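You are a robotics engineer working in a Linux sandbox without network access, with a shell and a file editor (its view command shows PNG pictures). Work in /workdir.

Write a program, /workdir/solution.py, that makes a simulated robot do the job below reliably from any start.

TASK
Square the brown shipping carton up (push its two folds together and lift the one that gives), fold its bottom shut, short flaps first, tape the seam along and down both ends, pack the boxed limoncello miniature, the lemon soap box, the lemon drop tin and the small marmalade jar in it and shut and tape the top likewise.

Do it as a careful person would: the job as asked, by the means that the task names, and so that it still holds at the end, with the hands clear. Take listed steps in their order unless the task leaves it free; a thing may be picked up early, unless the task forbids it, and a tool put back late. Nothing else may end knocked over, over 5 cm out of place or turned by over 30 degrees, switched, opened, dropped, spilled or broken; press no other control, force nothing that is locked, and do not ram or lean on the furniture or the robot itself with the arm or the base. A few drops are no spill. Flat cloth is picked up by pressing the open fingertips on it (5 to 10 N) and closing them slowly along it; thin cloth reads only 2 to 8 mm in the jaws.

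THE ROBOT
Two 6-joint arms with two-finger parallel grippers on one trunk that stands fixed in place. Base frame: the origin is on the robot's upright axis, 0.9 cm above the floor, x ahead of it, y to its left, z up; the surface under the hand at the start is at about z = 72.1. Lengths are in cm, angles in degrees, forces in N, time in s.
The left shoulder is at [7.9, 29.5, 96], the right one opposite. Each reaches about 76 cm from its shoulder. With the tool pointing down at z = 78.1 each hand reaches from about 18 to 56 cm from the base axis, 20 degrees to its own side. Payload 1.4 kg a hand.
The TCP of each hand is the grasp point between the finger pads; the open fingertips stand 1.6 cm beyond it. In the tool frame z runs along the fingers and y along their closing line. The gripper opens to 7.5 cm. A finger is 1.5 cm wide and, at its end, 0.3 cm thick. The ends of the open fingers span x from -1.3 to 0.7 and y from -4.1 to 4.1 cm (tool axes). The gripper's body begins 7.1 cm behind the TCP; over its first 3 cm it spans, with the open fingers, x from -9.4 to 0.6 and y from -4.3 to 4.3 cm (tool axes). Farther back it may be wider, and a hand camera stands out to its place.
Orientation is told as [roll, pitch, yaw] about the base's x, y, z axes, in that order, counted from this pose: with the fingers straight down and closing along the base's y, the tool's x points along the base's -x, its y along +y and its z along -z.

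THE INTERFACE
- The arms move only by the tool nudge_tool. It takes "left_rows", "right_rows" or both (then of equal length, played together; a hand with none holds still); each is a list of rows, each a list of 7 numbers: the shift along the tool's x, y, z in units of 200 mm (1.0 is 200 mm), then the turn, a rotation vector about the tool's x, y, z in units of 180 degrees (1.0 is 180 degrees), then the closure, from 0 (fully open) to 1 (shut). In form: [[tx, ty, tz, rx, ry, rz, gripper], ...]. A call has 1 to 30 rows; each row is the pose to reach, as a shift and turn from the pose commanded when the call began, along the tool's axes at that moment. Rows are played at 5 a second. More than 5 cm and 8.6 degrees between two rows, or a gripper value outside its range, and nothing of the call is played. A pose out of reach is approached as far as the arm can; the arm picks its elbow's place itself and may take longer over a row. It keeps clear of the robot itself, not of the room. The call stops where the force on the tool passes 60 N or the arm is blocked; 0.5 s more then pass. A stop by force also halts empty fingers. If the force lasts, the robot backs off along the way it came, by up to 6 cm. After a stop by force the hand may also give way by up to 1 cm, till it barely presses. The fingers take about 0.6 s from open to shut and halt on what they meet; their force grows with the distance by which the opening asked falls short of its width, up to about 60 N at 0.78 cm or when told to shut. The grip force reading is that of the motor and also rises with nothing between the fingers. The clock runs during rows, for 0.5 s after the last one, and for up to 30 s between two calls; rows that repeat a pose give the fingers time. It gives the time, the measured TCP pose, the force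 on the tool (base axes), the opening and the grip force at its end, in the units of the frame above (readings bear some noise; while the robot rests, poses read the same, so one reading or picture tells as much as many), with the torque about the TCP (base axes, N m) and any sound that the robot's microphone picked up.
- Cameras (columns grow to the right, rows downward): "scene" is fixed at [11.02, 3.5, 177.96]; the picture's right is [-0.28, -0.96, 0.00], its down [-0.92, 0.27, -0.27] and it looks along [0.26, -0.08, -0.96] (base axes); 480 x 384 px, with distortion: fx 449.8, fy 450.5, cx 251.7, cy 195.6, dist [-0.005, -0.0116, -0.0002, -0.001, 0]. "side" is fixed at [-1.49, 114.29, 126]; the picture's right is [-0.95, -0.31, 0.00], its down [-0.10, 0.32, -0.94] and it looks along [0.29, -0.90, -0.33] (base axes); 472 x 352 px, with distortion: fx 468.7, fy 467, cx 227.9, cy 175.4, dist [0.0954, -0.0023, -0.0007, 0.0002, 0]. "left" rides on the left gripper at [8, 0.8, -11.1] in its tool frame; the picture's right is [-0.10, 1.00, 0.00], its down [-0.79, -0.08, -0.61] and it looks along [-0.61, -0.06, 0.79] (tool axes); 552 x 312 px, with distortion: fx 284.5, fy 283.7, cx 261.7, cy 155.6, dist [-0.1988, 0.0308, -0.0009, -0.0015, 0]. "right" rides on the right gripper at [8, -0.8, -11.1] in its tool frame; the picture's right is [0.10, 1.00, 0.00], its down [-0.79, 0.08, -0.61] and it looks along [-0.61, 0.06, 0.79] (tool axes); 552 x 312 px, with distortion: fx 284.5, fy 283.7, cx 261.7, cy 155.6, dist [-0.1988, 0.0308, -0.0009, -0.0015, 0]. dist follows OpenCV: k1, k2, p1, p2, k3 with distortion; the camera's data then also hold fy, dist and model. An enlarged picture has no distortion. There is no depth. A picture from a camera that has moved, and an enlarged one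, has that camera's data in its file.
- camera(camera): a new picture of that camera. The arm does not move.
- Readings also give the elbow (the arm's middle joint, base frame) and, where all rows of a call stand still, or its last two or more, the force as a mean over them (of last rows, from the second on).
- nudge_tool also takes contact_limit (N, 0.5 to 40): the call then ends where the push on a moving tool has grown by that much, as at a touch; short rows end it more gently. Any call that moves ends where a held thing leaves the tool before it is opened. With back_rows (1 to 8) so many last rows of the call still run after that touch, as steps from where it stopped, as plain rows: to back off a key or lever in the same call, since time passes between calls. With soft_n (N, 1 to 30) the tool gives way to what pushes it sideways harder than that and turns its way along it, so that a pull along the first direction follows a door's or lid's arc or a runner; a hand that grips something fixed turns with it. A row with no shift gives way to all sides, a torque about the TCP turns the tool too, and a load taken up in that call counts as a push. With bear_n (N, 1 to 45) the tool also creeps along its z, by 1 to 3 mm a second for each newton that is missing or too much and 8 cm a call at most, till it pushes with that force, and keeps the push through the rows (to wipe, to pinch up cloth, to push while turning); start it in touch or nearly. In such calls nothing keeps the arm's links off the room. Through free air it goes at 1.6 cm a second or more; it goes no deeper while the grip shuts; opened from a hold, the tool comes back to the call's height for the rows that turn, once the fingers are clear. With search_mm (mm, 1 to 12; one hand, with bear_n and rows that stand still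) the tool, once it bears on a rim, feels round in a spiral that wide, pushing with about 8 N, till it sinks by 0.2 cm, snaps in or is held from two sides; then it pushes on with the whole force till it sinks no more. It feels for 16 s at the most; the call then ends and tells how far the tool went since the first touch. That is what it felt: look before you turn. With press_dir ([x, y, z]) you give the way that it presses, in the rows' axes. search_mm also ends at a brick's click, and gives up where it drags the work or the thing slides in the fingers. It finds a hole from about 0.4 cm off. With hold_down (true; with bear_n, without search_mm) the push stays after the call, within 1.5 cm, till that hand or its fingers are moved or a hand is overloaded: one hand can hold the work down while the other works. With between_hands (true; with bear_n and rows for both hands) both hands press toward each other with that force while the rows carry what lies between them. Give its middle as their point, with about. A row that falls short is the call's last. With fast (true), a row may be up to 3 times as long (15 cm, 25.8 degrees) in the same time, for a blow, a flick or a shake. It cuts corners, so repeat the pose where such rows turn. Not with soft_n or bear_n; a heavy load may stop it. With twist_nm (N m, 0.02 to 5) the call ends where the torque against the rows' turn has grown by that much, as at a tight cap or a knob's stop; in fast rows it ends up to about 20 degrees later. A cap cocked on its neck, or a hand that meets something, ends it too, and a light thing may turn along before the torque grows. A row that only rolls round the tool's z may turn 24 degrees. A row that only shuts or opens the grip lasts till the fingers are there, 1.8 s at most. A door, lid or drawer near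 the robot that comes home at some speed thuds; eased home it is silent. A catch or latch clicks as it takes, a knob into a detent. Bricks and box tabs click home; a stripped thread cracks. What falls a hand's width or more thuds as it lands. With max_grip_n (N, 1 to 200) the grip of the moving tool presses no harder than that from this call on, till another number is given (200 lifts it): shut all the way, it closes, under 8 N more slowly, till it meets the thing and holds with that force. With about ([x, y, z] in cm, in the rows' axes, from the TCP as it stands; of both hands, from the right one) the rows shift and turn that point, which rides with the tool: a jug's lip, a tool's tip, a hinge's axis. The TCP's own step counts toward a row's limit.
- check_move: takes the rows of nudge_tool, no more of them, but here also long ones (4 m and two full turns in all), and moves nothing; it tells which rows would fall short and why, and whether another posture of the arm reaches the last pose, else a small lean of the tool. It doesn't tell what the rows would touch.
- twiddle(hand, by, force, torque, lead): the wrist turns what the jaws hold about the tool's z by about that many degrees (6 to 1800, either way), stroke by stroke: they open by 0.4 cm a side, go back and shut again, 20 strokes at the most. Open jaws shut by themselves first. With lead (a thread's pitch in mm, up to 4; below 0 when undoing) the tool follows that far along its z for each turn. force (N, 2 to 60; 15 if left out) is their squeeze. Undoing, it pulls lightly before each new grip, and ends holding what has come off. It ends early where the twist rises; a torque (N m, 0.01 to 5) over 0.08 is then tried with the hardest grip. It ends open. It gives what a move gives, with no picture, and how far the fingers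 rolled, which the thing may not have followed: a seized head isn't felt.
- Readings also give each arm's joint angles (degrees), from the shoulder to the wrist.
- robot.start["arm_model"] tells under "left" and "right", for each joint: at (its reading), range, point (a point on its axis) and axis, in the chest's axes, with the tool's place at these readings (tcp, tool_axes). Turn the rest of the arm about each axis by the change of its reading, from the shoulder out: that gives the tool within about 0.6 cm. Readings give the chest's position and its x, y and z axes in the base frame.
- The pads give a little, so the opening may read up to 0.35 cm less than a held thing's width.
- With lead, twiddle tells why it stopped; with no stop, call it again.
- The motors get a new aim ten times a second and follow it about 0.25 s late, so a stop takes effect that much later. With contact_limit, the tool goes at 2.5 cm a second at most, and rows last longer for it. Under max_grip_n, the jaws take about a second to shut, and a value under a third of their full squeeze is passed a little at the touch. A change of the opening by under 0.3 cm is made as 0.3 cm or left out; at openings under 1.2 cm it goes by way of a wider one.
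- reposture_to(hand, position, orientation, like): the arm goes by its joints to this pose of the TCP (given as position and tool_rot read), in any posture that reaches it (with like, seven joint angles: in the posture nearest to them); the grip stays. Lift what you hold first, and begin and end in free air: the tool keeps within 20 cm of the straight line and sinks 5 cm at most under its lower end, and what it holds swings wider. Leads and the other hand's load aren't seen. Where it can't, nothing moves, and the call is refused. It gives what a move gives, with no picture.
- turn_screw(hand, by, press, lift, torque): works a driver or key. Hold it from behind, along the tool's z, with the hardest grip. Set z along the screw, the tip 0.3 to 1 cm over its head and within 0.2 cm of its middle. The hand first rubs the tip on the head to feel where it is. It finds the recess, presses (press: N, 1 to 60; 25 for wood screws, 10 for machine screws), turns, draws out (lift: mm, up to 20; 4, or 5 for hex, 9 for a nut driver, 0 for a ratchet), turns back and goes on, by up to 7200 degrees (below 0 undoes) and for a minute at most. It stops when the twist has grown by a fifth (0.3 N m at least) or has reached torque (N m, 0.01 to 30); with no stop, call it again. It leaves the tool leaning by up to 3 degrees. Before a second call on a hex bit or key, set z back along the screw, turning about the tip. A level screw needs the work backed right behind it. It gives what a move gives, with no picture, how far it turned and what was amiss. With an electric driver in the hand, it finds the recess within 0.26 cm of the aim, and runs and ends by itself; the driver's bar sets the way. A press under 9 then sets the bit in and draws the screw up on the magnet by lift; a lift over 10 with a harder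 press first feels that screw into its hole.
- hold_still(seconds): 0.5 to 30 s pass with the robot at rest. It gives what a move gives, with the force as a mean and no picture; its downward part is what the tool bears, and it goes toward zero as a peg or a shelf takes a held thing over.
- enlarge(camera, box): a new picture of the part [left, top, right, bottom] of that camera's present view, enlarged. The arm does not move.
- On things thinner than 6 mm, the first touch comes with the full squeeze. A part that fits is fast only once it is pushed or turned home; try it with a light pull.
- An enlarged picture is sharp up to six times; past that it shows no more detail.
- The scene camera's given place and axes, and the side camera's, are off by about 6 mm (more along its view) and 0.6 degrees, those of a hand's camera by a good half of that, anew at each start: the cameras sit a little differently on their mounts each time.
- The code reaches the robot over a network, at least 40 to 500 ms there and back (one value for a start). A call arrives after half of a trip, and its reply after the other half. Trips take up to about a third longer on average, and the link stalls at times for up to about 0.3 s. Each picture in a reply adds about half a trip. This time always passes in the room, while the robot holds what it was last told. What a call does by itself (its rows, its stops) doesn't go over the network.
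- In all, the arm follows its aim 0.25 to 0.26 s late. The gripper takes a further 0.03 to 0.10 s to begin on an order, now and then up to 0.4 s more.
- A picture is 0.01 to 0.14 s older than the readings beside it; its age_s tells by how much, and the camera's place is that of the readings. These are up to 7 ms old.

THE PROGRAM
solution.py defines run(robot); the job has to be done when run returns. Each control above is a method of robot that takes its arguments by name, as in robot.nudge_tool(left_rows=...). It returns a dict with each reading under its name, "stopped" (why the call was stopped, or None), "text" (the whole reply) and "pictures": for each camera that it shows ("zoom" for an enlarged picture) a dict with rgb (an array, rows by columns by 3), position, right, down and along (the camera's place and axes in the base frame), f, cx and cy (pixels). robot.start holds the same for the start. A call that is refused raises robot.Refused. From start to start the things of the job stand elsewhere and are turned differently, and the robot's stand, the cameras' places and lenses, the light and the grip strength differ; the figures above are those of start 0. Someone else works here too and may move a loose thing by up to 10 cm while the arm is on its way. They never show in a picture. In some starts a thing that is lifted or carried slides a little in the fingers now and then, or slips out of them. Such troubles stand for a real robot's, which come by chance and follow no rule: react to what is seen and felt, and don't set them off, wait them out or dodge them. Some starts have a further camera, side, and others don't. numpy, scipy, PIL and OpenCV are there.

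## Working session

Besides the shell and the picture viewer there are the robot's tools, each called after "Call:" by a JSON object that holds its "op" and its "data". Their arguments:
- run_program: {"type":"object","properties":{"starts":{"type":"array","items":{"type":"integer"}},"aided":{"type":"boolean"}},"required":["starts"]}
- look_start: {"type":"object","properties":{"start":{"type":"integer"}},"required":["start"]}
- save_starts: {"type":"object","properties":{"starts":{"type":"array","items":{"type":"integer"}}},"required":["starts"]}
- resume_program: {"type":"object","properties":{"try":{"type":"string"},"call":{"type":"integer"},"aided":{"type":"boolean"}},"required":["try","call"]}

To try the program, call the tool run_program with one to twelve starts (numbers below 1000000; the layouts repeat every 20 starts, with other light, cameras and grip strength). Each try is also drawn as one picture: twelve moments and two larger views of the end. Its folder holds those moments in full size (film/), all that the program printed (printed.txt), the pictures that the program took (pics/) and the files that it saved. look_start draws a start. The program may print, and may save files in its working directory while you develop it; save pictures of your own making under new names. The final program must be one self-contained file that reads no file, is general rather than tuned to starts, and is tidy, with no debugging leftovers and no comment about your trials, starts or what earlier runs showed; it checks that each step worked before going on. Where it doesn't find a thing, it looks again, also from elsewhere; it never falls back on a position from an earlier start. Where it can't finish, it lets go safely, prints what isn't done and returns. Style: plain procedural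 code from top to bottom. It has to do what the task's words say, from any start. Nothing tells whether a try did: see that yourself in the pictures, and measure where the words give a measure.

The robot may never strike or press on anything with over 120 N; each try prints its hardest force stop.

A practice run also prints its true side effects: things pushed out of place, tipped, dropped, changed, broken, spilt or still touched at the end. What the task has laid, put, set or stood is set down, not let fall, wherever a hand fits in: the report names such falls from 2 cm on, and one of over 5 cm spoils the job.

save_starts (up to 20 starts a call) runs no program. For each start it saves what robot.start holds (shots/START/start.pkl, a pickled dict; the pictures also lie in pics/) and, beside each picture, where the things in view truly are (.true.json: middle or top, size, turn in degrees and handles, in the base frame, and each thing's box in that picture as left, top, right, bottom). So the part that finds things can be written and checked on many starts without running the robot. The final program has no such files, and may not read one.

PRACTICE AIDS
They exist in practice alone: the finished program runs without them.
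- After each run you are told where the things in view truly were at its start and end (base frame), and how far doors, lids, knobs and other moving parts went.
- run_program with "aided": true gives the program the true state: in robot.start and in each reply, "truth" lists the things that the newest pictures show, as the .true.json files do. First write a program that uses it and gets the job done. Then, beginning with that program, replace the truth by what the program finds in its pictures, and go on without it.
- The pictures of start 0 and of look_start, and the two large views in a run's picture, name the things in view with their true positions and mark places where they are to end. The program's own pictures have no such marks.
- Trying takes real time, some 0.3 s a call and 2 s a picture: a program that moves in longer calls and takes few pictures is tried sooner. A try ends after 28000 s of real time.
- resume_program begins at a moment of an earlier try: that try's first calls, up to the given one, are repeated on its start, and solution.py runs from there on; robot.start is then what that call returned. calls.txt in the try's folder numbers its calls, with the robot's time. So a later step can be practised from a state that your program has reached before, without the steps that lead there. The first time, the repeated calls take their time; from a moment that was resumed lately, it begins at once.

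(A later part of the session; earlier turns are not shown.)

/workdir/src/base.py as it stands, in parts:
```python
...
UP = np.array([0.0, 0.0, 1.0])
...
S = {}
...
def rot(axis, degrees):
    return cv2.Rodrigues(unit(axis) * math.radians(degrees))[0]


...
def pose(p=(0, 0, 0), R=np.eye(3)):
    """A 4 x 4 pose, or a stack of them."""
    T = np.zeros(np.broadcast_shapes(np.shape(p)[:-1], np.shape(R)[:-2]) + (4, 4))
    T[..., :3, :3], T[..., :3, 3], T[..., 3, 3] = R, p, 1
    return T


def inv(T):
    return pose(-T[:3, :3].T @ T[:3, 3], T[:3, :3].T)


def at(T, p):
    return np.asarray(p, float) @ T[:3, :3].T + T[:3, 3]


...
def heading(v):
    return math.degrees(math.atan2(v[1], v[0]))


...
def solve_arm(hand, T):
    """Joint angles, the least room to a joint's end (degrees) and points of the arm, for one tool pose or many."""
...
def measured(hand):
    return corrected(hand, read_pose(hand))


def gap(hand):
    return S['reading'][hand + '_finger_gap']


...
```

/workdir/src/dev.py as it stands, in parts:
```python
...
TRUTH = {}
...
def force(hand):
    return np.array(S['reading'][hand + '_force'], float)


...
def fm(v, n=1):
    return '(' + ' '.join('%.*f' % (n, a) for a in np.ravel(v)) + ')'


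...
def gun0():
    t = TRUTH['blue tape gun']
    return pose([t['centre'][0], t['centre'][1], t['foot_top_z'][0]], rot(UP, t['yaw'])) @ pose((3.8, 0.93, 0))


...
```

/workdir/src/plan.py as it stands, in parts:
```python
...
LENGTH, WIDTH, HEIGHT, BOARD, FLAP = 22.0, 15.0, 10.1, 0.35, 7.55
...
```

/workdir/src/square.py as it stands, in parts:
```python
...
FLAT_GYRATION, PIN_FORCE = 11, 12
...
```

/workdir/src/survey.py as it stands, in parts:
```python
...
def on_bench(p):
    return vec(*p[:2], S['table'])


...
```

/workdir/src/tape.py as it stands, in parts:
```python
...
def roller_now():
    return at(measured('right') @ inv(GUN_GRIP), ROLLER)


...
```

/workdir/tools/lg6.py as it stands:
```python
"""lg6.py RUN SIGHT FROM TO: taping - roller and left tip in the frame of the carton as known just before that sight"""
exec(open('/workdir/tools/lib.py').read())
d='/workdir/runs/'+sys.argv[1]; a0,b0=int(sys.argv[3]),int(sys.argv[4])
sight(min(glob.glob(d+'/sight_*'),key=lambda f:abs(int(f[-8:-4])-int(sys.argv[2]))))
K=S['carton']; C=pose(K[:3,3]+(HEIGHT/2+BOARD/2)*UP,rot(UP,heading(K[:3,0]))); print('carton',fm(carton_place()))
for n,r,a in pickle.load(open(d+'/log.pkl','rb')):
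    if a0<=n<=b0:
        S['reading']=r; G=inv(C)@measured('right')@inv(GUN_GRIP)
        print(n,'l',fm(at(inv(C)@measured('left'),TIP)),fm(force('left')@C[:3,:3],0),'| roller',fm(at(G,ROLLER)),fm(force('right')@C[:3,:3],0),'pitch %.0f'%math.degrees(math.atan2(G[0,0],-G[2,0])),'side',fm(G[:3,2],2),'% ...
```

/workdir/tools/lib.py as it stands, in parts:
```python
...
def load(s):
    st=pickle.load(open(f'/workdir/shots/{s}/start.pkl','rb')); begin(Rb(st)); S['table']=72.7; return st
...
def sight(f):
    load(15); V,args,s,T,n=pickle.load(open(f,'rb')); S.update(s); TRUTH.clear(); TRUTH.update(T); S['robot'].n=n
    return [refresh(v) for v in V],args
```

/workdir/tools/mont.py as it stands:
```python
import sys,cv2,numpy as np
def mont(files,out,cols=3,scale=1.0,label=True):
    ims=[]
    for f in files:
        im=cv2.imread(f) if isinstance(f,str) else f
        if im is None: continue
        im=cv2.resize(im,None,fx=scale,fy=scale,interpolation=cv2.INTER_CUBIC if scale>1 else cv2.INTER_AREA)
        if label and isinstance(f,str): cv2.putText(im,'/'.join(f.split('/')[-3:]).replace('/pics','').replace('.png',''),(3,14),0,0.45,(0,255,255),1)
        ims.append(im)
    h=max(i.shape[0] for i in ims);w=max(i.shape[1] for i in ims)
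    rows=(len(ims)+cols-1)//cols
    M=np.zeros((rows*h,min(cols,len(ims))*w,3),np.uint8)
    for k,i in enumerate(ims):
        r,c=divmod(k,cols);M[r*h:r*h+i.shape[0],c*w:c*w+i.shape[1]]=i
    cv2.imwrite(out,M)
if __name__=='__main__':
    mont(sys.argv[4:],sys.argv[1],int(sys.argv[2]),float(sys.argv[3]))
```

View /workdir/runs/107_start108/film.png

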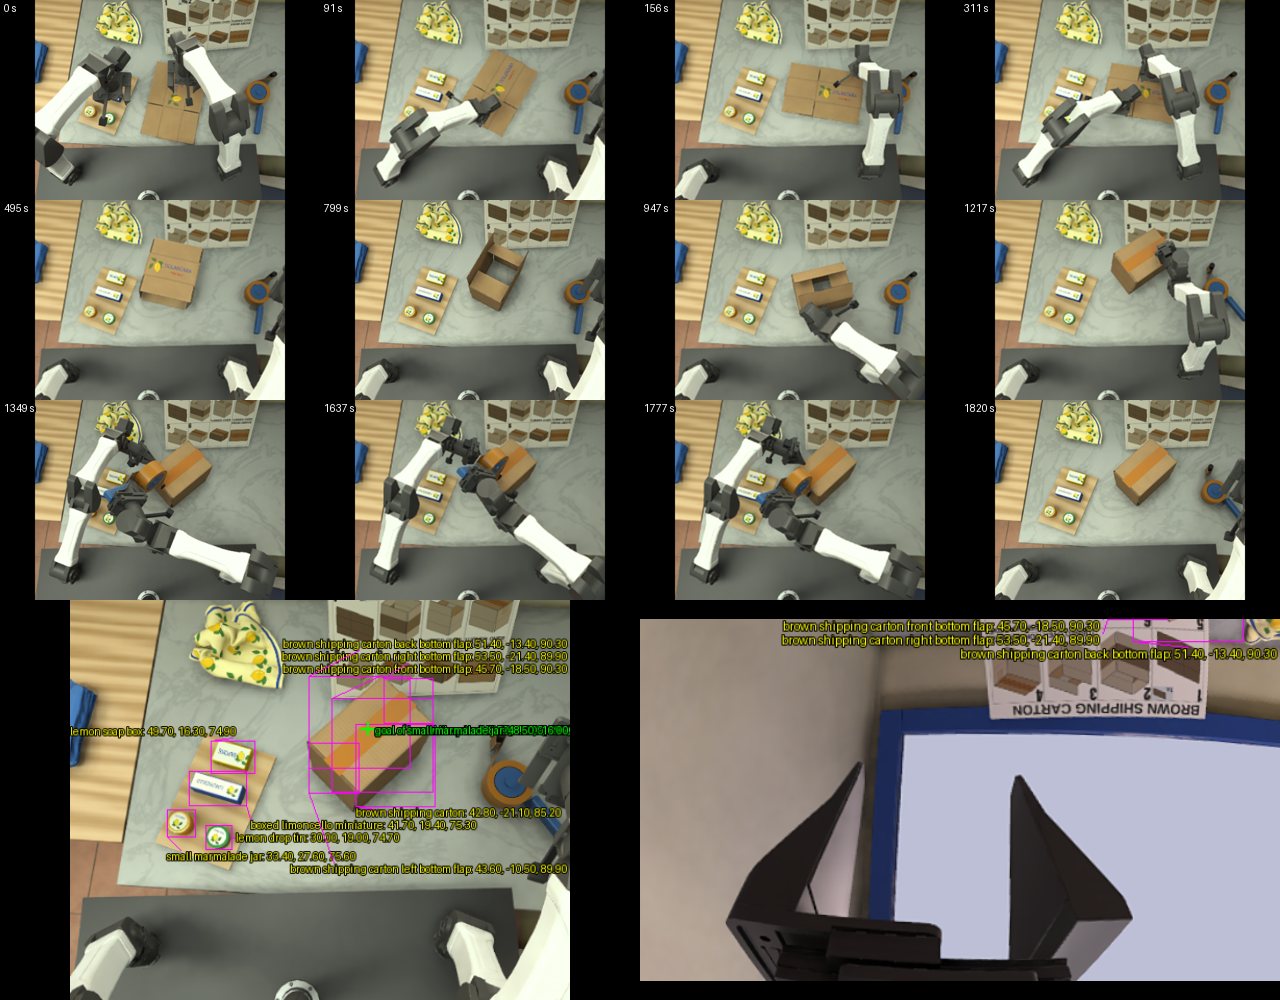

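```bash
cd /workdir && cat > tools/edge2.py <<'E'
"""roller readings round the far edge"""
exec(open('/workdir/tools/lib.py').read())
for d in sorted(sum((glob.glob('/workdir/runs/'+a+'*') for a in sys.argv[1:]),[])):
    try: log=pickle.load(open(d+'/log.pkl','rb'))
    except Exception: continue
    last=-99; cnt=0
    for i,(n,r,a) in enumerate(log):
        if 'rip' in str(r.get('heard')):
            if n>last+40 and cnt<3:
                cnt+=1
                fs=[f for f in glob.glob(d+'/sight_*') if int(f[-8:-4])>n]
                if fs:
                    sight(min(fs)); K=S['carton']; C=pose(on_bench(K[:3,3]),rot(UP,heading(K[:3,0]))); top=K[2,3]+HEIGHT/2+BOARD/2-S['table']; o=[]
                    S['reading']=r; first=at(inv(C),roller_now())[0]
                    for m,r2,a2 in log[i:i+45]:
                        S['reading']=r2; p=at(inv(C),roller_now())-top*UP; h=str(r2.get('heard') or '')
                        if p[0]<-8.3 or o: o.append('%.1f,%.1f%s'%(-p[0],p[2],'r'*h.count('rip')+'S'*h.count('snap')))
                        if o and ('snap' in h or len(o)>9): break
                    print(d[-12:].replace('start',''),n,'B' if K[2,1]<0 else 'T','%.1f |'%first,'  '.join(o))
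            last=n
E
python3 tools/edge2.py 104 105 107
```

```text
104_104 346 B 12.3 | 8.9,0.8  10.3,0.9r  12.6,-2.0  11.6,-1.9r  11.6,-2.9r  11.6,-4.4r  11.7,-5.7  12.4,-5.2S
104_105 365 B 11.5 | 8.9,0.9r  10.4,0.9r  12.8,-1.8  12.0,-1.6r  12.0,-3.1r  12.1,-4.4r  12.1,-5.8  12.8,-5.0S
107_103 385 B 11.9 | 8.9,0.8r  10.3,0.8r  12.7,-1.9  11.8,-1.7r  11.7,-3.0r  11.8,-4.5r  11.8,-5.7  12.5,-5.1S
107_103 1045 T 11.8 | 9.1,0.8  10.2,0.8r  12.7,-1.9  11.8,-1.8r  11.8,-3.2r  11.8,-4.5r  12.5,-4.1S
107_107 402 B 11.8 | 9.0,1.1r  10.2,1.1r  12.8,-1.6  12.2,-1.5r  12.2,-2.9r  12.3,-4.4r  12.3,-5.8  12.8,-4.7S
107_107 1032 T 11.7 | 8.9,1.1r  10.2,1.1r  12.8,-1.7  12.5,-1.9r  12.5,-3.1r  12.6,-4.5r  13.1,-4.2S
107_108 565 B 12.4 | 8.9,0.5r  12.0,-2.4  10.4,4.1  10.4,4.1  10.4,4.1  10.4,4.1  10.7,1.8  10.7,1.7  10.7,1.7  -28.9,3.6S
107_108 647 B 12.8 | 8.8,0.5r  12.2,-2.4  10.5,4.2  10.4,4.1  10.4,4.1  10.4,4.1  10.6,2.1  10.6,2.1  10.6,2.1  -30.0,3.5S
107_108 778 B 13.2 | 9.0,0.5r  11.9,-2.4  10.4,4.2  10.4,4.2  10.4,4.2  10.4,4.2  10.7,2.0  10.7,2.0  10.7,2.0  -26.4,4.0S
107_109 387 B 12.0 | 9.1,1.1r  10.2,1.1r  12.9,-1.5  12.1,-1.5r  12.1,-2.8r  12.2,-4.5r  12.2,-5.8  12.8,-4.8S
107_109 1005 T 11.9 | 9.0,1.0r  10.3,1.0r  12.9,-1.9  12.2,-1.7r  12.3,-3.0r  12.3,-4.6r  13.0,-4.2S
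107_110 421 B 11.9 | 8.9,0.7r  10.3,0.8r  12.6,-2.1  11.8,-2.0r  11.8,-3.1r  11.8,-4.5r  11.8,-5.7  12.4,-5.1S
107_110 1044 T 11.7 | 9.0,0.8r  10.5,0.8r  12.8,-1.9  12.0,-1.8r  12.0,-3.3r  12.0,-4.6r  12.6,-4.3S
107_112 523 B 11.6 | 9.0,0.9r  10.2,0.9r  12.9,-1.8  12.1,-1.7r  12.1,-3.0r  12.1,-4.5r  12.2,-5.7  12.8,-4.9S
107_112 1009 T 11.4 | 9.0,1.1r  10.5,1.0r  13.1,-1.8  12.4,-1.7r  12.5,-3.4  12.5,-4.6r  13.0,-4.1S
107_113 410 B 11.4 | 9.0,0.9r  10.4,0.9r  12.9,-2.0  12.3,-1.8r  12.4,-3.3  12.4,-4.6r  12.4,-5.8  13.1,-4.8S
107_113 943 T 11.4 | 9.2,1.0r  10.6,1.0r  13.0,-1.9  12.4,-1.7r  12.4,-3.3  12.4,-4.6r  13.2,-4.3rrSSS
107_114 357 B 12.3 | 9.0,0.8  10.4,0.8r  12.8,-1.9  11.4,-1.6r  11.4,-3.0r  11.4,-4.4r  11.5,-5.7  12.3,-5.3S
107_114 942 T 12.2 | 8.8,0.7  10.3,0.7r  12.9,-2.0  11.4,-1.8r  11.4,-3.2r  11.4,-4.5r  12.1,-4.2S
107_115 380 B 11.9 | 9.0,0.8  10.5,0.8r  12.9,-1.8  11.8,-1.6r  11.8,-3.0r  11.8,-4.5r  11.8,-5.8  12.6,-5.1S
107_115 1013 T 11.8 | 8.8,0.7r  10.4,0.8r  12.8,-1.8  11.8,-1.9r  11.8,-3.0r  11.8,-4.4r  12.6,-4.2S
107_116 408 B 11.5 | 8.9,0.9r  10.4,0.9r  13.0,-1.9  12.5,-1.8r  12.5,-2.9  12.5,-4.4r  12.5,-5.9  13.1,-4.4S
107_116 996 T 11.4 | 8.9,1.1  10.2,1.1  13.1,-1.7  12.5,-1.5  12.5,-3.0  12.5,-4.5  13.2,-4.0  16.1,-4.6  16.1,-4.6  16.1,-4.6
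107_116 1085 T 11.3 | 8.9,1.4r  10.3,1.4  13.5,-1.7r  12.9,-1.5  12.9,-2.9  12.9,-4.6rrS
107_117 489 B 12.6 | 9.0,0.8r  10.4,0.8  12.8,-1.7  11.3,-1.5r  11.2,-3.0r  11.2,-4.5r  11.3,-5.8  12.2,-5.2S
107_117 1162 T 12.6 | 9.0,0.5r  11.6,-3.3  10.3,4.0  10.4,4.0  10.3,4.0  10.3,4.0  10.5,1.0  10.5,1.0  10.5,1.0  -21.6,8.7S
```

```bash
cd /workdir; grep -c "PIN_FORCE" src/square.py; cut -c1-200 runs/107_start116/log.txt | tail -36; python3 tools/lg6.py 107_start116 1045 990 1030 | cut -d'|' -f2
```

```text
5
   hold 2.9 share 0.82 aim 13.1 real 5.5 (49 48 73 19 85 -6)
   hold 2.2 share 1.00 aim 7.9 real 5.1 (32 65 46 42 44 -15)
   [1013] heard: snap
   tape 3 0 0 True 26 6.3
[1042] tape_end: (47 -18 -45) a89  sh0.61 | a89 bt=51 ft=52
Trouble: the tape does not hold the top shut
   FAILED [1042] tape_end:2119
[1050] take_stock: (47 -18 -45) a89  sh0.62 | a89 bt=51 ft=52
   seam (0.0 0.0 0.0 -0.1 -0.2 -0.1 0.0 0.0 0.0)
[1052] tape_end: (47 -18 -45) a89 (54 53) sh0.75 | a89 bt=51 ft=52
   gun move [ 0.  0. 10.] room 12.7
   close gun 0.57 (0.7 -0.3) 1
   close gun 0.71 (1.0 -0.3) 0
   gun grip 2.2
   hold 2.9 share 0.82 aim 13.2 real 5.5 (49 48 73 19 85 -6)
   [1086] heard: snap, rip
   hold 2.1 share 1.00 aim 7.8 real 5.0 (32 66 45 42 44 -15)
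   [1119] heard: snap
   tape 4 9 1 True 26 6.3
[1134] tape_end: (47 -18 -45) a89  sh0.80 | a89 
Trouble: the tape does not hold the top shut
   FAILED [1134] tape_end:2119
[1142] take_stock: (47 -18 -45) a89  sh0.82 | a89 
   seam (0.6 0.6 0.6 0.6 0.6 0.5 0.5 0.5 0.5)
   close gun 0.72 (1.0 -0.2) 1
   gun grip 2.2
   hold 2.9 share 0.82 aim 13.1 real 5.5 (49 48 73 19 85 -6)
   hold 2.2 share 1.00 aim 7.8 real 5.0 (32 65 45 42 44 -15)
   [1191] heard: snap
   tape 5 9 3 True 26 6.3
[1206] tape_end: (47 -18 -45) a89  sh0.80 | a89 
   seam (0.6 0.6 0.6 0.6 0.6 0.5 0.5 0.5 0.5)
CHECKPOINT 7 call 1215 clock 2318.4
   close gun 0.57 (0.5 -0.3) 1
CHECKPOINT 8 call 1234 clock 2353.3
The carton is packed, and taped at both ends.
carton (46.8 -17.7 -44.9)
 roller (37.0 -8.9 -0.8) (0 0 -6) pitch 91 side (0.00 -0.00 1.00) 2.20 ap 29.5 
 roller (37.0 -8.9 -0.8) (1 0 -5) pitch 91 side (0.00 -0.00 1.00) 2.20 ap 29.5 
 roller (22.2 -2.2 2.2) (-0 0 -4) pitch -16 side (-0.66 -0.75 0.06) 2.20 ap 25.8 
 roller (15.8 0.1 -4.0) (-2 -1 -3) pitch 13 side (-0.01 -1.00 -0.00) 2.20 ap 11.8 
 roller (12.8 0.2 -4.5) (3 2 -4) pitch 14 side (0.01 -1.00 -0.00) 2.20 ap 8.7 
 roller (11.4 0.1 -4.7) (6 -1 -4) pitch 12 side (0.01 -1.00 -0.00) 2.20 ap 8.4 
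 roller (11.4 0.0 -4.1) (5 -1 -5) pitch 11 side (0.01 -1.00 0.00) 2.20 ap 8.6 rip
 roller (11.4 0.0 -2.6) (5 -0 -5) pitch 11 side (0.01 -1.00 0.00) 2.20 ap 9.1 rip
 roller (11.5 -0.1 -1.2) (3 -0 -7) pitch 12 side (0.01 -1.00 0.01) 2.20 ap 9.4 rip
 roller (11.5 -0.0 -0.1) (5 -0 -5) pitch 11 side (0.01 -1.00 0.01) 2.20 ap 9.8 
 roller (6.8 0.5 1.5) (0 0 -2) pitch 5 side (0.06 -1.00 -0.01) 2.20 ap 8.4 
 roller (6.2 0.4 1.3) (1 2 5) pitch 16 side (0.01 -1.00 -0.01) 2.20 ap 3.4 
 roller (6.5 0.3 1.3) (-1 1 5) pitch 16 side (0.02 -1.00 -0.01) 2.20 ap 3.6 
 roller (6.5 0.3 1.3) (-0 2 4) pitch 17 side (0.02 -1.00 -0.01) 2.20 ap 4.8 
 roller (6.5 0.3 1.3) (-0 1 3) pitch 17 side (0.01 -1.00 -0.01) 2.20 ap 7.8 
 roller (6.7 0.5 1.3) (1 1 3) pitch 17 side (0.02 -1.00 -0.01) 2.20 ap 9.5 
 roller (6.3 0.3 1.2) (2 1 4) pitch 20 side (0.00 -1.00 -0.00) 2.20 ap 8.8 
 roller (5.2 -0.2 1.2) (1 1 4) pitch 22 side (-0.01 -1.00 0.00) 2.20 ap 8.3 
 roller (4.1 -0.7 1.1) (2 2 4) pitch 25 side (-0.02 -1.00 0.01) 2.20 ap 8.0 
 roller (2.4 -0.6 1.1) (3 0 4) pitch 27 side (-0.03 -1.00 0.02) 2.20 ap 7.8 
 roller (1.1 -0.5 1.1) (2 -1 3) pitch 30 side (-0.04 -1.00 0.03) 2.20 ap 8.1 
 roller (-0.4 -0.5 1.1) (2 -1 4) pitch 32 side (-0.04 -1.00 0.03) 2.20 ap 8.7 snap
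 roller (-2.1 -0.4 1.1) (1 -2 4) pitch 34 side (-0.05 -1.00 0.04) 2.20 ap 9.2 
 roller (-4.1 0.4 1.1) (1 -1 4) pitch 36 side (-0.03 -1.00 0.03) 2.20 ap 9.9 
 roller (-5.6 0.6 1.1) (2 0 4) pitch 37 side (-0.02 -1.00 0.02) 2.20 ap 9.5 
 roller (-6.9 0.4 1.1) (1 1 3) pitch 39 side (-0.01 -1.00 0.02) 2.20 ap 9.7 
 roller (-8.0 0.2 1.1) (0 2 4) pitch 40 side (-0.02 -1.00 0.01) 2.20 ap 9.9 
 roller (-8.9 -0.0 1.1) (1 0 4) pitch 43 side (-0.01 -1.00 0.02) 2.20 ap 9.2 
 roller (-10.2 -0.3 1.1) (1 -1 3) pitch 45 side (-0.02 -1.00 0.03) 2.20 ap 8.3 
 roller (-13.1 0.4 -1.7) (-1 -0 -1) pitch 54 side (-0.00 -1.00 -0.02) 2.20 ap 8.6 
 roller (-12.5 0.4 -1.5) (-7 -0 -3) pitch 54 side (-0.01 -1.00 -0.02) 2.20 ap 8.7 
 roller (-12.5 0.4 -3.0) (-7 -0 -2) pitch 54 side (-0.01 -1.00 -0.03) 2.20 ap 9.1 
 roller (-12.5 0.3 -4.5) (-7 -0 -1) pitch 54 side (-0.00 -1.00 -0.03) 2.20 ap 9.7 
 roller (-13.2 1.4 -4.0) (-5 0 -5) pitch 27 side (0.02 -1.00 -0.04) 2.20 ap 10.2 
 roller (-16.1 0.2 -4.6) (1 -2 -4) pitch 28 side (0.01 -1.00 -0.01) 2.20 ap 9.3 
```

```bash
cd /workdir && cut -c1-200 runs/107_start117/log.txt | tail -62
```

```text
[1015] carry r 2.4 0-9 to (48 -13 -42): (48 -12 -41) a88  sh0.57 | a88 lt=88 rt=85
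[1055] front (8 3 10 3) 16/16: (48 -12 -40) a88 (50 22) sh0.72 | a88 bt=49 ft=22
[1087] back (5 -1 7 1) 14/14: (48 -12 -40) a88 (45 50) sh0.72 | a88 bt=49 ft=45 lt=88
CHECKPOINT 6 call 1088 clock 1944.8
   close gun 0.64 (-1.3 -0.8) 2
   gun grip 2.18
   hold 2.9 share 0.84 aim 12.9 real 5.5 (44 42 87 11 85 -6)
Trouble: the end of the tape does not stick
   FAILED [1112] tape_seam:1993 < tape_end:2113
[1127] take_stock: (48 -12 -40) a88  sh0.77 | a88 bt=53 ft=53
   seam (0.0 0.0 -0.0 0.1 -0.2 -0.1 0.0 0.0 0.0)
[1129] tape_end: (48 -12 -40) a88 (53 53) sh0.78 | a88 bt=53 ft=53
   gun move [  0.   0. -10.] room 10.3
   close gun 0.53 (-1.2 -0.7) 0
   close gun 0.65 (-1.2 -0.8) 2
   gun grip 2.18
   hold 2.9 share 0.84 aim 12.9 real 5.5 (44 42 87 11 85 -6)
   hold 2.7 share 1.00 aim 8.9 real 5.4 (24 57 67 30 34 -29)
Trouble: the carton gives way to the tape gun
   FAILED [1187] roll:1932 < tape_seam:1999 < tape_end:2113
   [1195] heard: snap
[1203] take_stock: (48 -12 -40) a88  sh0.85 | a88 
   seam (0.5 0.5 0.4 0.4 0.4 0.3 0.3 0.3 0.3)
   close gun 0.65 (-1.3 -0.8) 2
   gun grip 0.0
   gun move [ -2.   0. -20.] room 9.0
   close gun 0.49 (-1.2 -0.8) 26
   gun move [-2.  2. 10.] room 9.2
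   gun grip 0.0
   gun move [-2.  2.  0.] room 9.2
   gun grip 0.0
Trouble: the tape gun cannot be taken
   FAILED [1279] take_gun:1880 < tape_end:2112
[1288] take_stock: (48 -12 -40) a88  sh0.87 | a88 
   seam (0.5 0.5 0.4 0.4 0.4 0.3 0.3 0.3 0.3)
   gun move [-2.  2.  0.] room 9.4
   close gun 0.46 (-1.3 -1.0) 0
   gun move [-2.  2. 10.] room 9.8
   close gun 0.50 (-1.5 -1.0) 1
   gun move [-2.  2. 10.] room 9.8
   gun move [-2.  0.  0.] room 12.1
   gun grip 0.0
   gun move [-2.  2.  0.] room 11.6
Trouble: the tape gun cannot be taken
   FAILED [1366] take_gun:1880 < tape_end:2112
[1375] take_stock: (48 -12 -40) a88  sh0.85 | a88 
   seam (0.5 0.5 0.4 0.4 0.4 0.3 0.3 0.3 0.3)
   close gun 0.67 (-1.5 -0.8) 0
   gun grip 0.0
   gun move [-2.  2.  0.] room 11.5
   close gun 0.46 (-1.3 -0.8) 0
   close gun 0.68 (-1.3 -0.8) 1
   gun grip 0.0
   gun move [-4.  2.  0.] room 13.0
   gun grip 0.0
   gun move [-4.  0.  0.] room 16.0
Trouble: the tape gun cannot be taken
   FAILED [1452] take_gun:1880 < tape_end:2112
   [1459] the right forearm leant on something, up to 8 N
   [1460] the right forearm leant on something, up to 11 N
[1461] take_stock: (48 -12 -40) a88  sh0.84 | a88  OFF 10.5 109
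Not done: tape the top, put the tape gun back
```

View /workdir/runs/107_start117/film.png

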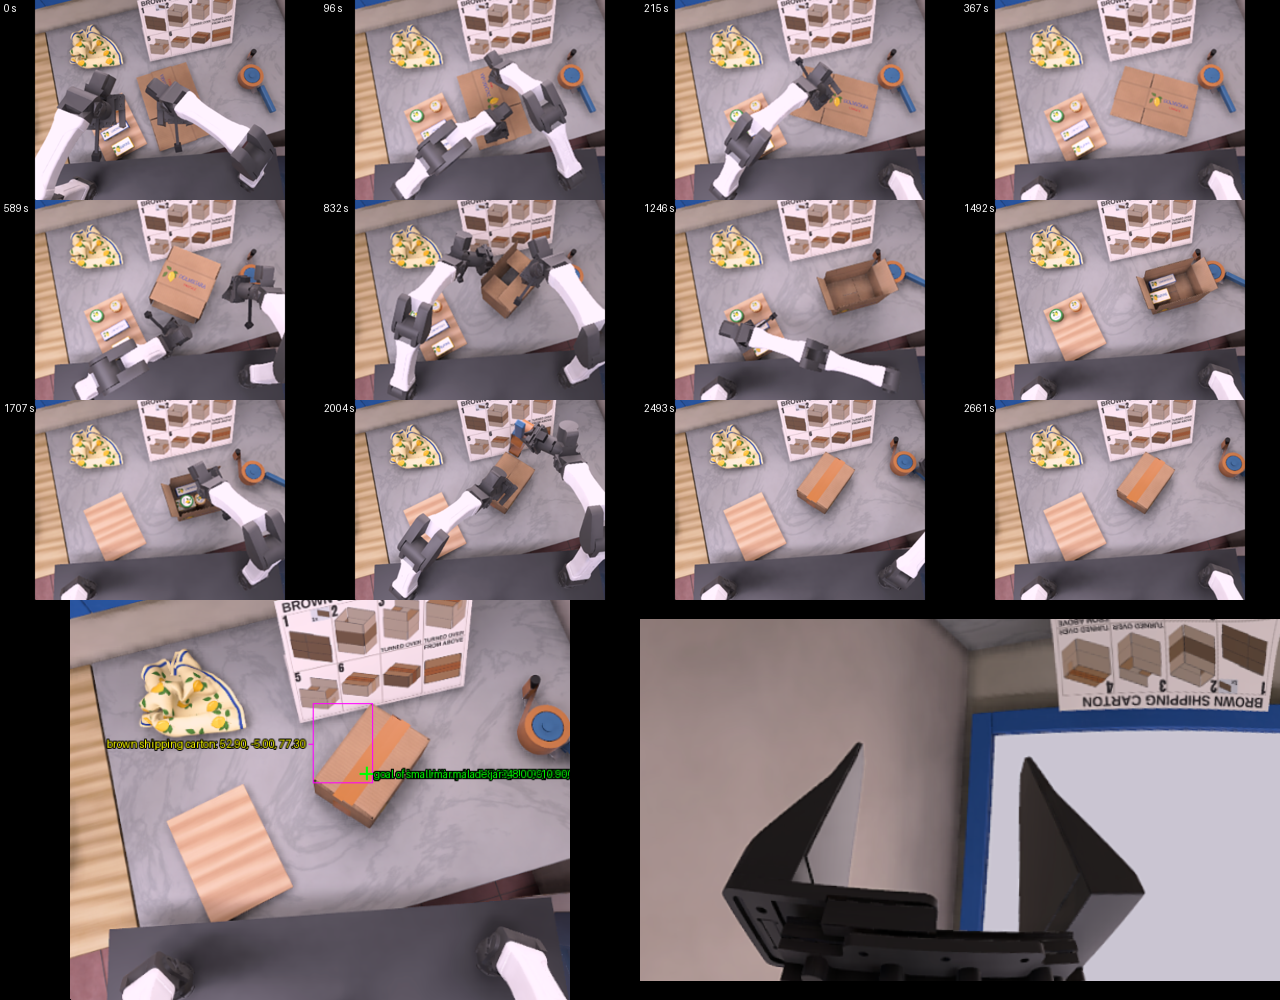

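```bash
cd /workdir && cat src/survey.py; head -12 runs/107_start117/log.txt | cut -c1-250
```

```text
# ---------------------------------------------------------------- what is where

BULK = {'gun': [(pose((0, 0, 2.9)), (5, 5, 2.9)), (pose((8, -4.5, 2.9)), (3.8, 2.8, 2.9)), (pose((-12.3, -2.75, 2.9)), (6.5, 1.4, 1.8))],
        'board': [(pose(), (9.5, 14, 0.85))], 'leaflet': [(pose(SHEET_SLOPE @ (0, 15, -5), SHEET_SLOPE), (21, 15, 6))]}
ALIKE = {'flat carton': 0.45, 'gun': 0.55, **dict.fromkeys(GOODS, 0.58)}


def note_carton(K, angle, folds=None):
    S['carton'], S['angle'] = K, angle
    S['folds'] = S['folds'] if folds is None else folds
    S['things']['carton'] = list(panels(K, angle, S['folds']).values())


def note_thing(name, G):
    """G is the thing's pose on what it lies on."""
    S['poses'][name], bulk = G, BULK.get(name) or [(pose(S['sizes'][name] * UP / 2), S['sizes'][name] / 2)]
    S['things'][name] = [(G @ T, vec(*half)) for T, half in bulk]


def boxes_but(*names):
    return [box for name, thing in S['things'].items() if name not in names for box in thing]


def on_bench(p):
    return vec(*p[:2], S['table'])


def underlay(p):
    """The point of the board or else of the bench that lies under a point."""
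    p = on_bench(p)
    return p + sum(box[1] * UP for box in S['things'].get('board', ()) if box_distance(p, box) < 0)


def views_on(middle, radius):
    """Views of a place, one after the other: the scene camera's, then those of the hands from several sides."""
    park(*HANDS)
    yield look('scene', middle, radius)
    for hand in sorted(HANDS, key=lambda h: -SIDE[h] * middle[1]):
        for T in viewpoints(hand, middle, 3):
            yield look_from(hand, T)
        park(hand)


def apart_from(view, name):
    """The view, with the other known things that might be mistaken for this one hidden."""
    hidden = view['hidden'].copy()
    for T, half in boxes_but(name, 'board', 'leaflet', 'carton' if name == 'flat carton' else None):
        paint(hidden, view, at(T, CUBE * half))
    return {**view, 'hidden': hidden}


def seek(name, middle, reach, views=()):
    """The pose of a thing that is within reach of a point. New views are taken till one shows it well, or several agree on it."""
    middle, finds = np.array(middle), []
    for view in itertools.chain(views, views_on(middle, reach + 8)):
        score, G, parts = spot(apart_from(view, name), name, [middle], reach)
        hidden = sample(view['hidden'], project(view, at(G, [points.mean(0) for _, points in parts]))[0], 1)
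        if S.get('verbose', 0) > (score > ALIKE[name] and parts is LOOKS[name][1] and view['owner'] == 'scene'): print('   seek', name, view['owner'], '%.2f' % score, fm(G[:3, 3]), '%.0f' % heading(G[:3, 0]), hidden.sum(), len(parts))  #dev
        expected = name != 'gun' or (name in S['poses'] and apart(G, S['poses'][name])[1] < 20)
        if not hidden[0] or (expected and not hidden[-1]):
            finds.append((score, G, parts))
            agreeing = [find for find in finds if apart(find[1], G)[0] < 2]
            score, G, parts = max(agreeing, key=lambda find: find[0])
            if score > ALIKE[name] - 0.05 * min(len(agreeing) - 1, 3):
                S['sizes'][name] = np.ptp(parts[0][1], axis=0).round(2)
                park(*HANDS)
                return G
        elif score > ALIKE[name]:
            middle[:] = G[:3, 3]
    raise Failed('the %s is not to be seen' % name)


def see_thing(name, reach=15):
    """Finds a thing again, on the board or on the bench."""
    G = seek(name, underlay(S['poses'][name][:3, 3]), reach)
    under = underlay(G[:3, 3])
    note_thing(name, G if abs(G[2, 3] - under[2]) < 0.3 else seek(name, under, 3))


def glance_at(name):
    """Notes where a thing lies now, if the scene camera shows it."""
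    middle = underlay(S['poses'][name][:3, 3])
    score, G, _ = spot(apart_from(look('scene', middle, 23), name), name, [middle], 15)
    if score > ALIKE[name]:
        note_thing(name, pose(underlay(G[:3, 3]), G[:3, :3]))


def see_close(hand, name):
    """The hand's camera looks at the thing that it is about to take; tells whether this lies about where it was."""
    before, view = S['poses'][name], look(hand)
    score, G, _ = spot(apart_from(view, name), name, [before[:3, 3]], 11)
    keep_close(view, name, before, score, G)  #dev
    distance, angle = apart(G, before)
    there = distance < 1.8 and (score > 0.48 if name in GOODS else score > 0.3 and (angle < 25 or score < 0.5))
    if there and name in GOODS:
        note_thing(name, pose(G[:3, 3], before[:3, :3]))
    return there


def see_flat_carton(middle, reach, height_spread=0.01):
    """Finds the flat carton; its size in the picture tells the bench's height."""
    G = seek('flat carton', middle, reach)
    view = look('scene', G[:3, 3])
    found = fit_edges(lambda v: (list(panels(lying(*v[:3], FLAT_ANGLE, v[3]), FLAT_ANGLE).values()), [view['pose']]),
                      (*G[:2, 3], heading(G[:3, 0]), S['table']), (1, 1, 3, height_spread), [view], (20, 8, 3, 2))[0]
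    S['table'] = found[3]
    note_carton(lying(*found[:3], FLAT_ANGLE, found[3]), FLAT_ANGLE)
    return view


def see_bench_edge(view):
    """The line that best parts the grey bench top from what is in front of it: its normal and distance."""
    seen = from_above(view, view['hidden'], S['table'], 1) == 0
    tint = from_above(view, tints(view['rgb']), S['table'])
    tint -= np.median(tint[seen & (np.abs(MAP[..., :2] - (52, -30)) < (18, 35)).all(-1)], 0)
    grey = (np.abs(tint[..., 1:].sum(-1)) < 0.15) & (np.abs(tint[..., 1]) < 0.08) & (tint[..., 0] > -0.25)
    near = (np.abs(MAP[..., :2] - (25, -22)) < (25, 42)).all(-1)
    votes, lines = np.where(seen, 2.0 * grey - 1, -0.02)[near], []
    for yaw in range(-40, 41):
        counts, steps = np.histogram(MAP[near] @ -toward(yaw), 160, (-80, 0), weights=votes)
        lines.append((counts.cumsum().max(), yaw, -steps[1 + counts.cumsum().argmax()]))
    return toward(max(lines)[1]), max(lines)[2]


def survey():
    """Finds all that lies round the flat carton."""
    park(*HANDS)
    view, middle = look(), on_bench(S['carton'][:3, 3])
    for box in S['things']['carton']:
        paint(view['hidden'], view, at(box[0], CUBE * box[1]))
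    score, G, _ = spot(view, 'leaflet', [on_bench((x, y)) for x in (58, 74, 90) for y in range(-52, 30, 16)], 12, range(-140, -39, 8))
    if S.get('verbose', 0) > (score > 0.35): print('   leaflet %.2f' % score, fm(G[:3, 3]), '%.0f' % heading(G[:3, 0]))  #dev
    if score > 0.3:
        note_thing('leaflet', G)
    note_thing('gun', seek('gun', middle - (0, 35, 0), 42, [view]))
    beside = seek('soap box', middle + (0, 35, 0.85), 38, [view])[:3, 3]
    views = [look('scene', beside, 30)]
    for name in GOODS:
        note_thing(name, seek(name, beside, 27, views))
        paint(view['hidden'], view, at(S['poses'][name], 1.2 * LOOKS[name][1][0][1]))
    note_thing('board', spot(view, 'board', [on_bench(np.mean([S['poses'][name][:3, 3] for name in GOODS], 0))], 9)[1])
    paint(view['hidden'], view, at(S['poses']['board'], LOOKS['board'][1][0][1]))
    S['edge'] = see_bench_edge(view)


def outline(low, high, z=0.5):
    """Points along the sides of a rectangle."""
    return np.array([(x, y, z) for i, x in enumerate(np.linspace(low[0], high[0], 11)) for k, y in enumerate(np.linspace(low[1], high[1], 9))
                     if i in (0, 10) or k in (0, 8)])


def room_for(places, points, overhang, *ignored):
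    """How far these points of a thing keep from the other things, and from hanging so far over the bench's edge, at each place."""
    points = places[..., None, :3, 3] + points @ np.swapaxes(places[..., :3, :3], -1, -2)
    free = points @ S['edge'][0] - S['edge'][1] + overhang
    for box in boxes_but(*ignored) + [PLATE]:
        free = np.minimum(free, box_distance(points, box))
    return free.min(-1)


def grid_of(*values):
    return np.stack(np.meshgrid(*values, indexing='ij'), -1).reshape(-1, len(values)).astype(float)


def bench_pose(place):
    """The pose for a place (x, y, yaw) on the bench, or a stack of them."""
    place = np.asarray(place, float)
    R = Rotation.from_euler('z', place[..., 2:].reshape(-1, 1), degrees=True).as_matrix().reshape(place.shape + (3,))
    return pose(place * (1, 1, 0) + S['table'] * UP, R)
   seek soap box scene 0.55 (22.0 18.0 73.4) -63 0.0 9
   seek soap box scene 0.55 (22.0 18.0 73.4) -63 0.0 9
   squaring place (44 -10 -122) 5.4 room 2.2; now (32 -7 14) -844.4
   drag left right (34 -6 -55)
   check every row is in reach
   squaring place (44 -10 -122) 5.4 room 2.2; now (36 -7 -52) -19.2
   drag left right (39 -6 -89)
   squaring place (44 -10 -122) 5.4 room 2.2; now (41 -8 -98) -0.8
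   drag left right (42 -8 -110)
   squaring place (44 -10 -122) 5.4 room 2.2; now (44 -9 -111) 2.7
   calibrated on 19 of 19 tips 4 cost 93 table 71.77
   calibrated on 19 of 19 tips 4 cost 125 table 71.44
```

```bash
cd /workdir && cat > tools/lg7.py <<'E'
"""lg7.py RUN FROM TO: right tip in the frame of the true gun"""
exec(open('/workdir/tools/lib.py').read())
d='/workdir/runs/'+sys.argv[1]; a0,b0=int(sys.argv[2]),int(sys.argv[3])
sight(min(glob.glob(d+'/sight_*'),key=lambda f:abs(int(f[-8:-4])-a0)))
print('table',S['table'],'offsets',S['offsets']['right'],'gun',fm(S['poses']['gun'][:3,3]),heading(S['poses']['gun'][:3,0]),'true',fm(gun0()[:3,3]),heading(gun0()[:3,0]),TRUTH['blue tape gun'].get('tilt'))
G=S['poses']['gun']
for n,r,a in pickle.load(open(d+'/log.pkl','rb')):
    if a0<=n<=b0:
        S['reading']=r; M=inv(G)@measured('right')
        if M[2,3]<12: print(n,'tcp',fm(M[:3,3]),'aim',fm((inv(G)@a['right'])[:3,3]),fm(force('right')@G[:3,:3],0),'z',fm(M[:3,2],2),'y',fm(M[:3,1],2),'%.2f'%gap('right'),fm(solve_arm('right',measured('right'))[0],0),r.get('heard') or '')
E
python3 tools/lg7.py 107_start117 1088 1100;  python3 tools/lg7.py 107_start117 1192 1240; grep -n "gun" runs/107_start117/printed.txt | cut -c1-300 | head
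```

```text
table 71.44240541029328 offsets [-1.63 -0.58 -0.18  1.81  2.44  3.77] gun (50.7 -44.1 71.4) 56.19999999982679 true (51.7 -43.0 72.1) 57.999999999942006 0
1090 tcp (-7.6 -3.7 9.6) aim (-7.9 -3.6 9.2) (-0 3 0) z (0.34 0.01 -0.94) y (0.03 -1.00 0.01) 7.02 (-39 61 58 64 70 83) 
1092 tcp (-7.6 -4.0 6.7) aim (-7.9 -3.6 2.2) (-4 5 12) z (0.41 0.00 -0.91) y (0.01 -1.00 -0.00) 7.06 (-40 65 58 60 66 83) 
1093 tcp (-7.5 -4.1 5.7) aim (-7.9 -3.6 2.2) (-2 5 9) z (0.40 0.00 -0.92) y (0.03 -1.00 0.01) 2.18 (-40 66 58 59 67 82) 
1094 tcp (-7.1 -3.9 9.1) aim (-6.8 -4.0 11.5) (0 1 -5) z (0.37 0.01 -0.93) y (0.02 -1.00 0.00) 2.18 (-39 62 57 64 68 83) 
1095 tcp (-7.1 -3.9 9.1) aim (-6.8 -4.0 11.5) (0 1 -6) z (0.37 0.01 -0.93) y (0.02 -1.00 0.00) 2.18 (-39 62 57 64 68 83) 
1096 tcp (-7.1 -3.9 9.1) aim (-6.8 -4.0 11.5) (0 1 -5) z (0.37 0.01 -0.93) y (0.03 -1.00 -0.00) 2.18 (-39 62 57 64 68 83) 
1097 tcp (-7.1 -3.9 9.1) aim (-6.8 -4.0 11.5) (0 1 -5) z (0.37 0.01 -0.93) y (0.02 -1.00 0.00) 2.18 (-39 62 57 64 68 83) 
1098 tcp (-7.1 -3.9 9.1) aim (-6.8 -4.0 11.5) (1 1 -5) z (0.37 0.01 -0.93) y (0.02 -1.00 0.00) 2.18 (-39 62 57 64 68 83) 
1099 tcp (-7.1 -3.9 9.1) aim (-6.8 -4.0 11.5) (-0 1 -5) z (0.37 0.01 -0.93) y (0.02 -1.00 0.00) 2.18 (-39 62 57 64 68 83) 
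1100 tcp (-7.1 -3.9 9.1) aim (-6.8 -4.0 11.5) (-0 1 -5) z (0.37 0.01 -0.93) y (0.02 -1.00 0.00) 2.18 (-39 62 57 64 68 83) 
table 71.44240541029328 offsets [-1.63 -0.58 -0.18  1.81  2.44  3.77] gun (54.2 -45.0 71.4) 49.99999999984999 true (55.3 -43.9 72.1) 52.99999999994699 0
1196 tcp (-7.5 -3.2 9.8) aim (-7.1 -3.3 11.7) (0 1 -4) z (0.37 -0.01 -0.93) y (0.02 -1.00 0.02) 2.18 (-38 61 57 60 69 91) 
1197 tcp (-7.9 -3.2 2.6) aim (-8.2 -2.7 2.2) (-1 -2 3) z (0.35 -0.00 -0.94) y (0.02 -1.00 0.01) 2.18 (-38 69 59 52 70 91) 
1198 tcp (-7.9 -3.2 2.6) aim (-8.0 -3.1 2.5) (0 0 -0) z (0.34 0.01 -0.94) y (0.02 -1.00 0.00) 2.18 (-38 69 58 53 70 91) 
1199 tcp (-7.7 -3.6 2.6) aim (-8.0 -3.1 2.5) (0 -2 0) z (0.34 -0.01 -0.94) y (0.02 -1.00 0.02) 6.94 (-38 69 57 52 70 91) 
1200 tcp (-7.9 -2.9 8.7) aim (-8.2 -2.7 9.2) (0 1 -1) z (0.34 0.01 -0.94) y (0.01 -1.00 -0.00) 6.94 (-38 62 57 60 70 91) 
1206 tcp (-7.6 -4.3 9.6) aim (-7.8 -3.9 9.2) (1 2 0) z (0.33 0.01 -0.94) y (0.06 -1.00 0.01) 6.94 (-37 67 46 67 70 89) 
1208 tcp (-7.7 -4.2 6.6) aim (-7.8 -3.9 2.2) (-4 4 11) z (0.41 0.02 -0.91) y (0.04 -1.00 -0.00) 6.98 (-39 70 48 63 66 89) 
1209 tcp (-6.9 -3.3 6.6) aim (-7.8 -3.9 2.2) (-2 6 12) z (0.43 0.05 -0.90) y (0.06 -1.00 -0.03) 0.00 (-38 70 48 64 65 88) 
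1210 tcp (-6.9 -3.7 5.8) aim (-7.1 -3.4 5.7) (-1 -5 -1) z (0.42 0.05 -0.90) y (0.06 -1.00 -0.02) 0.00 (-38 72 47 64 65 88) 
1211 tcp (-7.0 -2.9 6.0) aim (-7.1 -3.4 5.7) (-1 6 1) z (0.42 0.08 -0.90) y (0.07 -1.00 -0.06) 6.98 (-38 72 46 66 65 88) 
1212 tcp (-7.6 -4.2 8.9) aim (-7.8 -3.9 9.2) (-0 -8 -1) z (0.35 0.02 -0.94) y (0.05 -1.00 0.00) 6.98 (-38 68 45 67 69 89) 
1216 tcp (-6.9 -9.0 10.5) aim (-7.4 -8.9 10.4) (0 3 0) z (0.67 -0.19 -0.72) y (-0.02 0.96 -0.27) 6.01 (-35 60 57 44 49 -85) 
1218 tcp (-7.1 -9.4 4.1) aim (-7.4 -8.9 3.4) (-1 3 2) z (0.67 -0.20 -0.71) y (-0.02 0.96 -0.28) 6.01 (-35 66 60 34 49 -85) 
1219 tcp (-7.1 -8.8 3.6) aim (-7.4 -8.9 3.4) (-1 1 2) z (0.67 -0.18 -0.72) y (-0.02 0.96 -0.26) 3.35 (-35 66 60 35 49 -85) 
1220 tcp (-7.2 -8.7 4.0) aim (-7.4 -8.9 4.6) (-0 -2 -0) z (0.67 -0.17 -0.72) y (-0.02 0.97 -0.25) 3.00 (-35 66 60 36 49 -85) 
1221 tcp (-8.3 -7.2 4.4) aim (-8.4 -7.9 5.3) (0 5 0) z (0.65 -0.24 -0.72) y (0.08 0.96 -0.26) 2.46 (-36 58 74 25 51 -79) 
1222 tcp (-8.7 -6.5 4.7) aim (-8.8 -7.2 5.5) (-1 3 0) z (0.63 -0.31 -0.71) y (0.16 0.95 -0.27) 2.38 (-36 54 83 16 53 -73) 
1223 tcp (-9.2 -5.8 4.9) aim (-9.4 -6.0 5.5) (-1 -4 -0) z (0.60 -0.37 -0.71) y (0.23 0.93 -0.29) 2.38 (-35 51 90 9 55 -68) 
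1224 tcp (-9.8 -4.7 5.1) aim (-9.9 -4.2 5.2) (-2 -5 -1) z (0.56 -0.44 -0.70) y (0.32 0.90 -0.30) 2.34 (-35 47 98 0 58 -62) 
1225 tcp (-9.9 -4.7 5.1) aim (-9.9 -3.6 4.8) (0 -4 -1) z (0.56 -0.44 -0.70) y (0.33 0.90 -0.30) 2.30 (-35 47 98 0 58 -62) 
1226 tcp (-9.9 -4.7 4.9) aim (-9.7 -3.0 3.3) (-2 -2 2) z (0.56 -0.43 -0.70) y (0.32 0.90 -0.29) 2.34 (-35 48 98 0 58 -62) 
1227 tcp (-9.9 -4.7 5.0) aim (-9.8 -4.3 4.6) (-1 3 2) z (0.56 -0.43 -0.71) y (0.33 0.90 -0.28) 2.30 (-35 48 97 2 58 -62) 
1228 tcp (-9.8 -4.8 5.0) aim (-9.8 -4.3 4.6) (0 1 2) z (0.56 -0.43 -0.71) y (0.32 0.90 -0.29) 6.01 (-35 48 97 2 58 -62) 
1229 tcp (-9.7 -5.0 10.3) aim (-9.9 -4.7 10.9) (1 -0 -1) z (0.57 -0.42 -0.71) y (0.32 0.90 -0.29) 6.01 (-35 41 94 11 58 -63) 
1233 tcp (-12.5 -5.6 10.0) aim (-12.8 -5.3 9.8) (1 2 -0) z (0.47 -0.15 -0.87) y (0.30 0.95 -0.01) 6.01 (-37 59 55 54 62 -67) 
1234 tcp (-12.4 -6.0 3.2) aim (-12.8 -5.3 2.8) (-0 -0 0) z (0.47 -0.16 -0.87) y (0.30 0.95 -0.01) 6.01 (-37 65 59 44 62 -67) 
1235 tcp (-12.3 -5.6 2.8) aim (-12.8 -5.3 2.8) (0 2 -0) z (0.48 -0.14 -0.86) y (0.30 0.95 0.01) 2.22 (-37 65 59 44 62 -67) 
1236 tcp (-12.4 -5.6 2.9) aim (-12.8 -5.3 3.8) (0 -8 -3) z (0.48 -0.15 -0.86) y (0.30 0.95 0.00) 2.22 (-37 65 59 44 62 -67) 
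1237 tcp (-13.0 -5.1 3.3) aim (-13.2 -4.8 4.7) (1 -8 -5) z (0.47 -0.13 -0.87) y (0.26 0.97 -0.00) 2.22 (-37 64 61 46 62 -70) 
1238 tcp (-13.1 -5.0 3.7) aim (-13.0 -4.7 5.1) (1 0 -4) z (0.47 -0.12 -0.87) y (0.23 0.97 -0.01) 2.18 (-37 63 60 47 62 -72) 
1239 tcp (-13.1 -5.1 4.4) aim (-12.5 -4.6 5.2) (1 -7 -5) z (0.48 -0.09 -0.87) y (0.18 0.98 -0.00) 2.18 (-37 65 57 51 62 -75) 
1240 tcp (-12.5 -4.9 4.0) aim (-12.1 -4.3 4.6) (-1 -8 -2) z (0.50 -0.08 -0.86) y (0.14 0.99 -0.01) 2.18 (-37 65 57 51 61 -78) 
3:Trouble: the carton gives way to the tape gun
4:Trouble: the tape gun cannot be taken
5:Trouble: the tape gun cannot be taken
6:Trouble: the tape gun cannot be taken
7:Not done: tape the top, put the tape gun back
```

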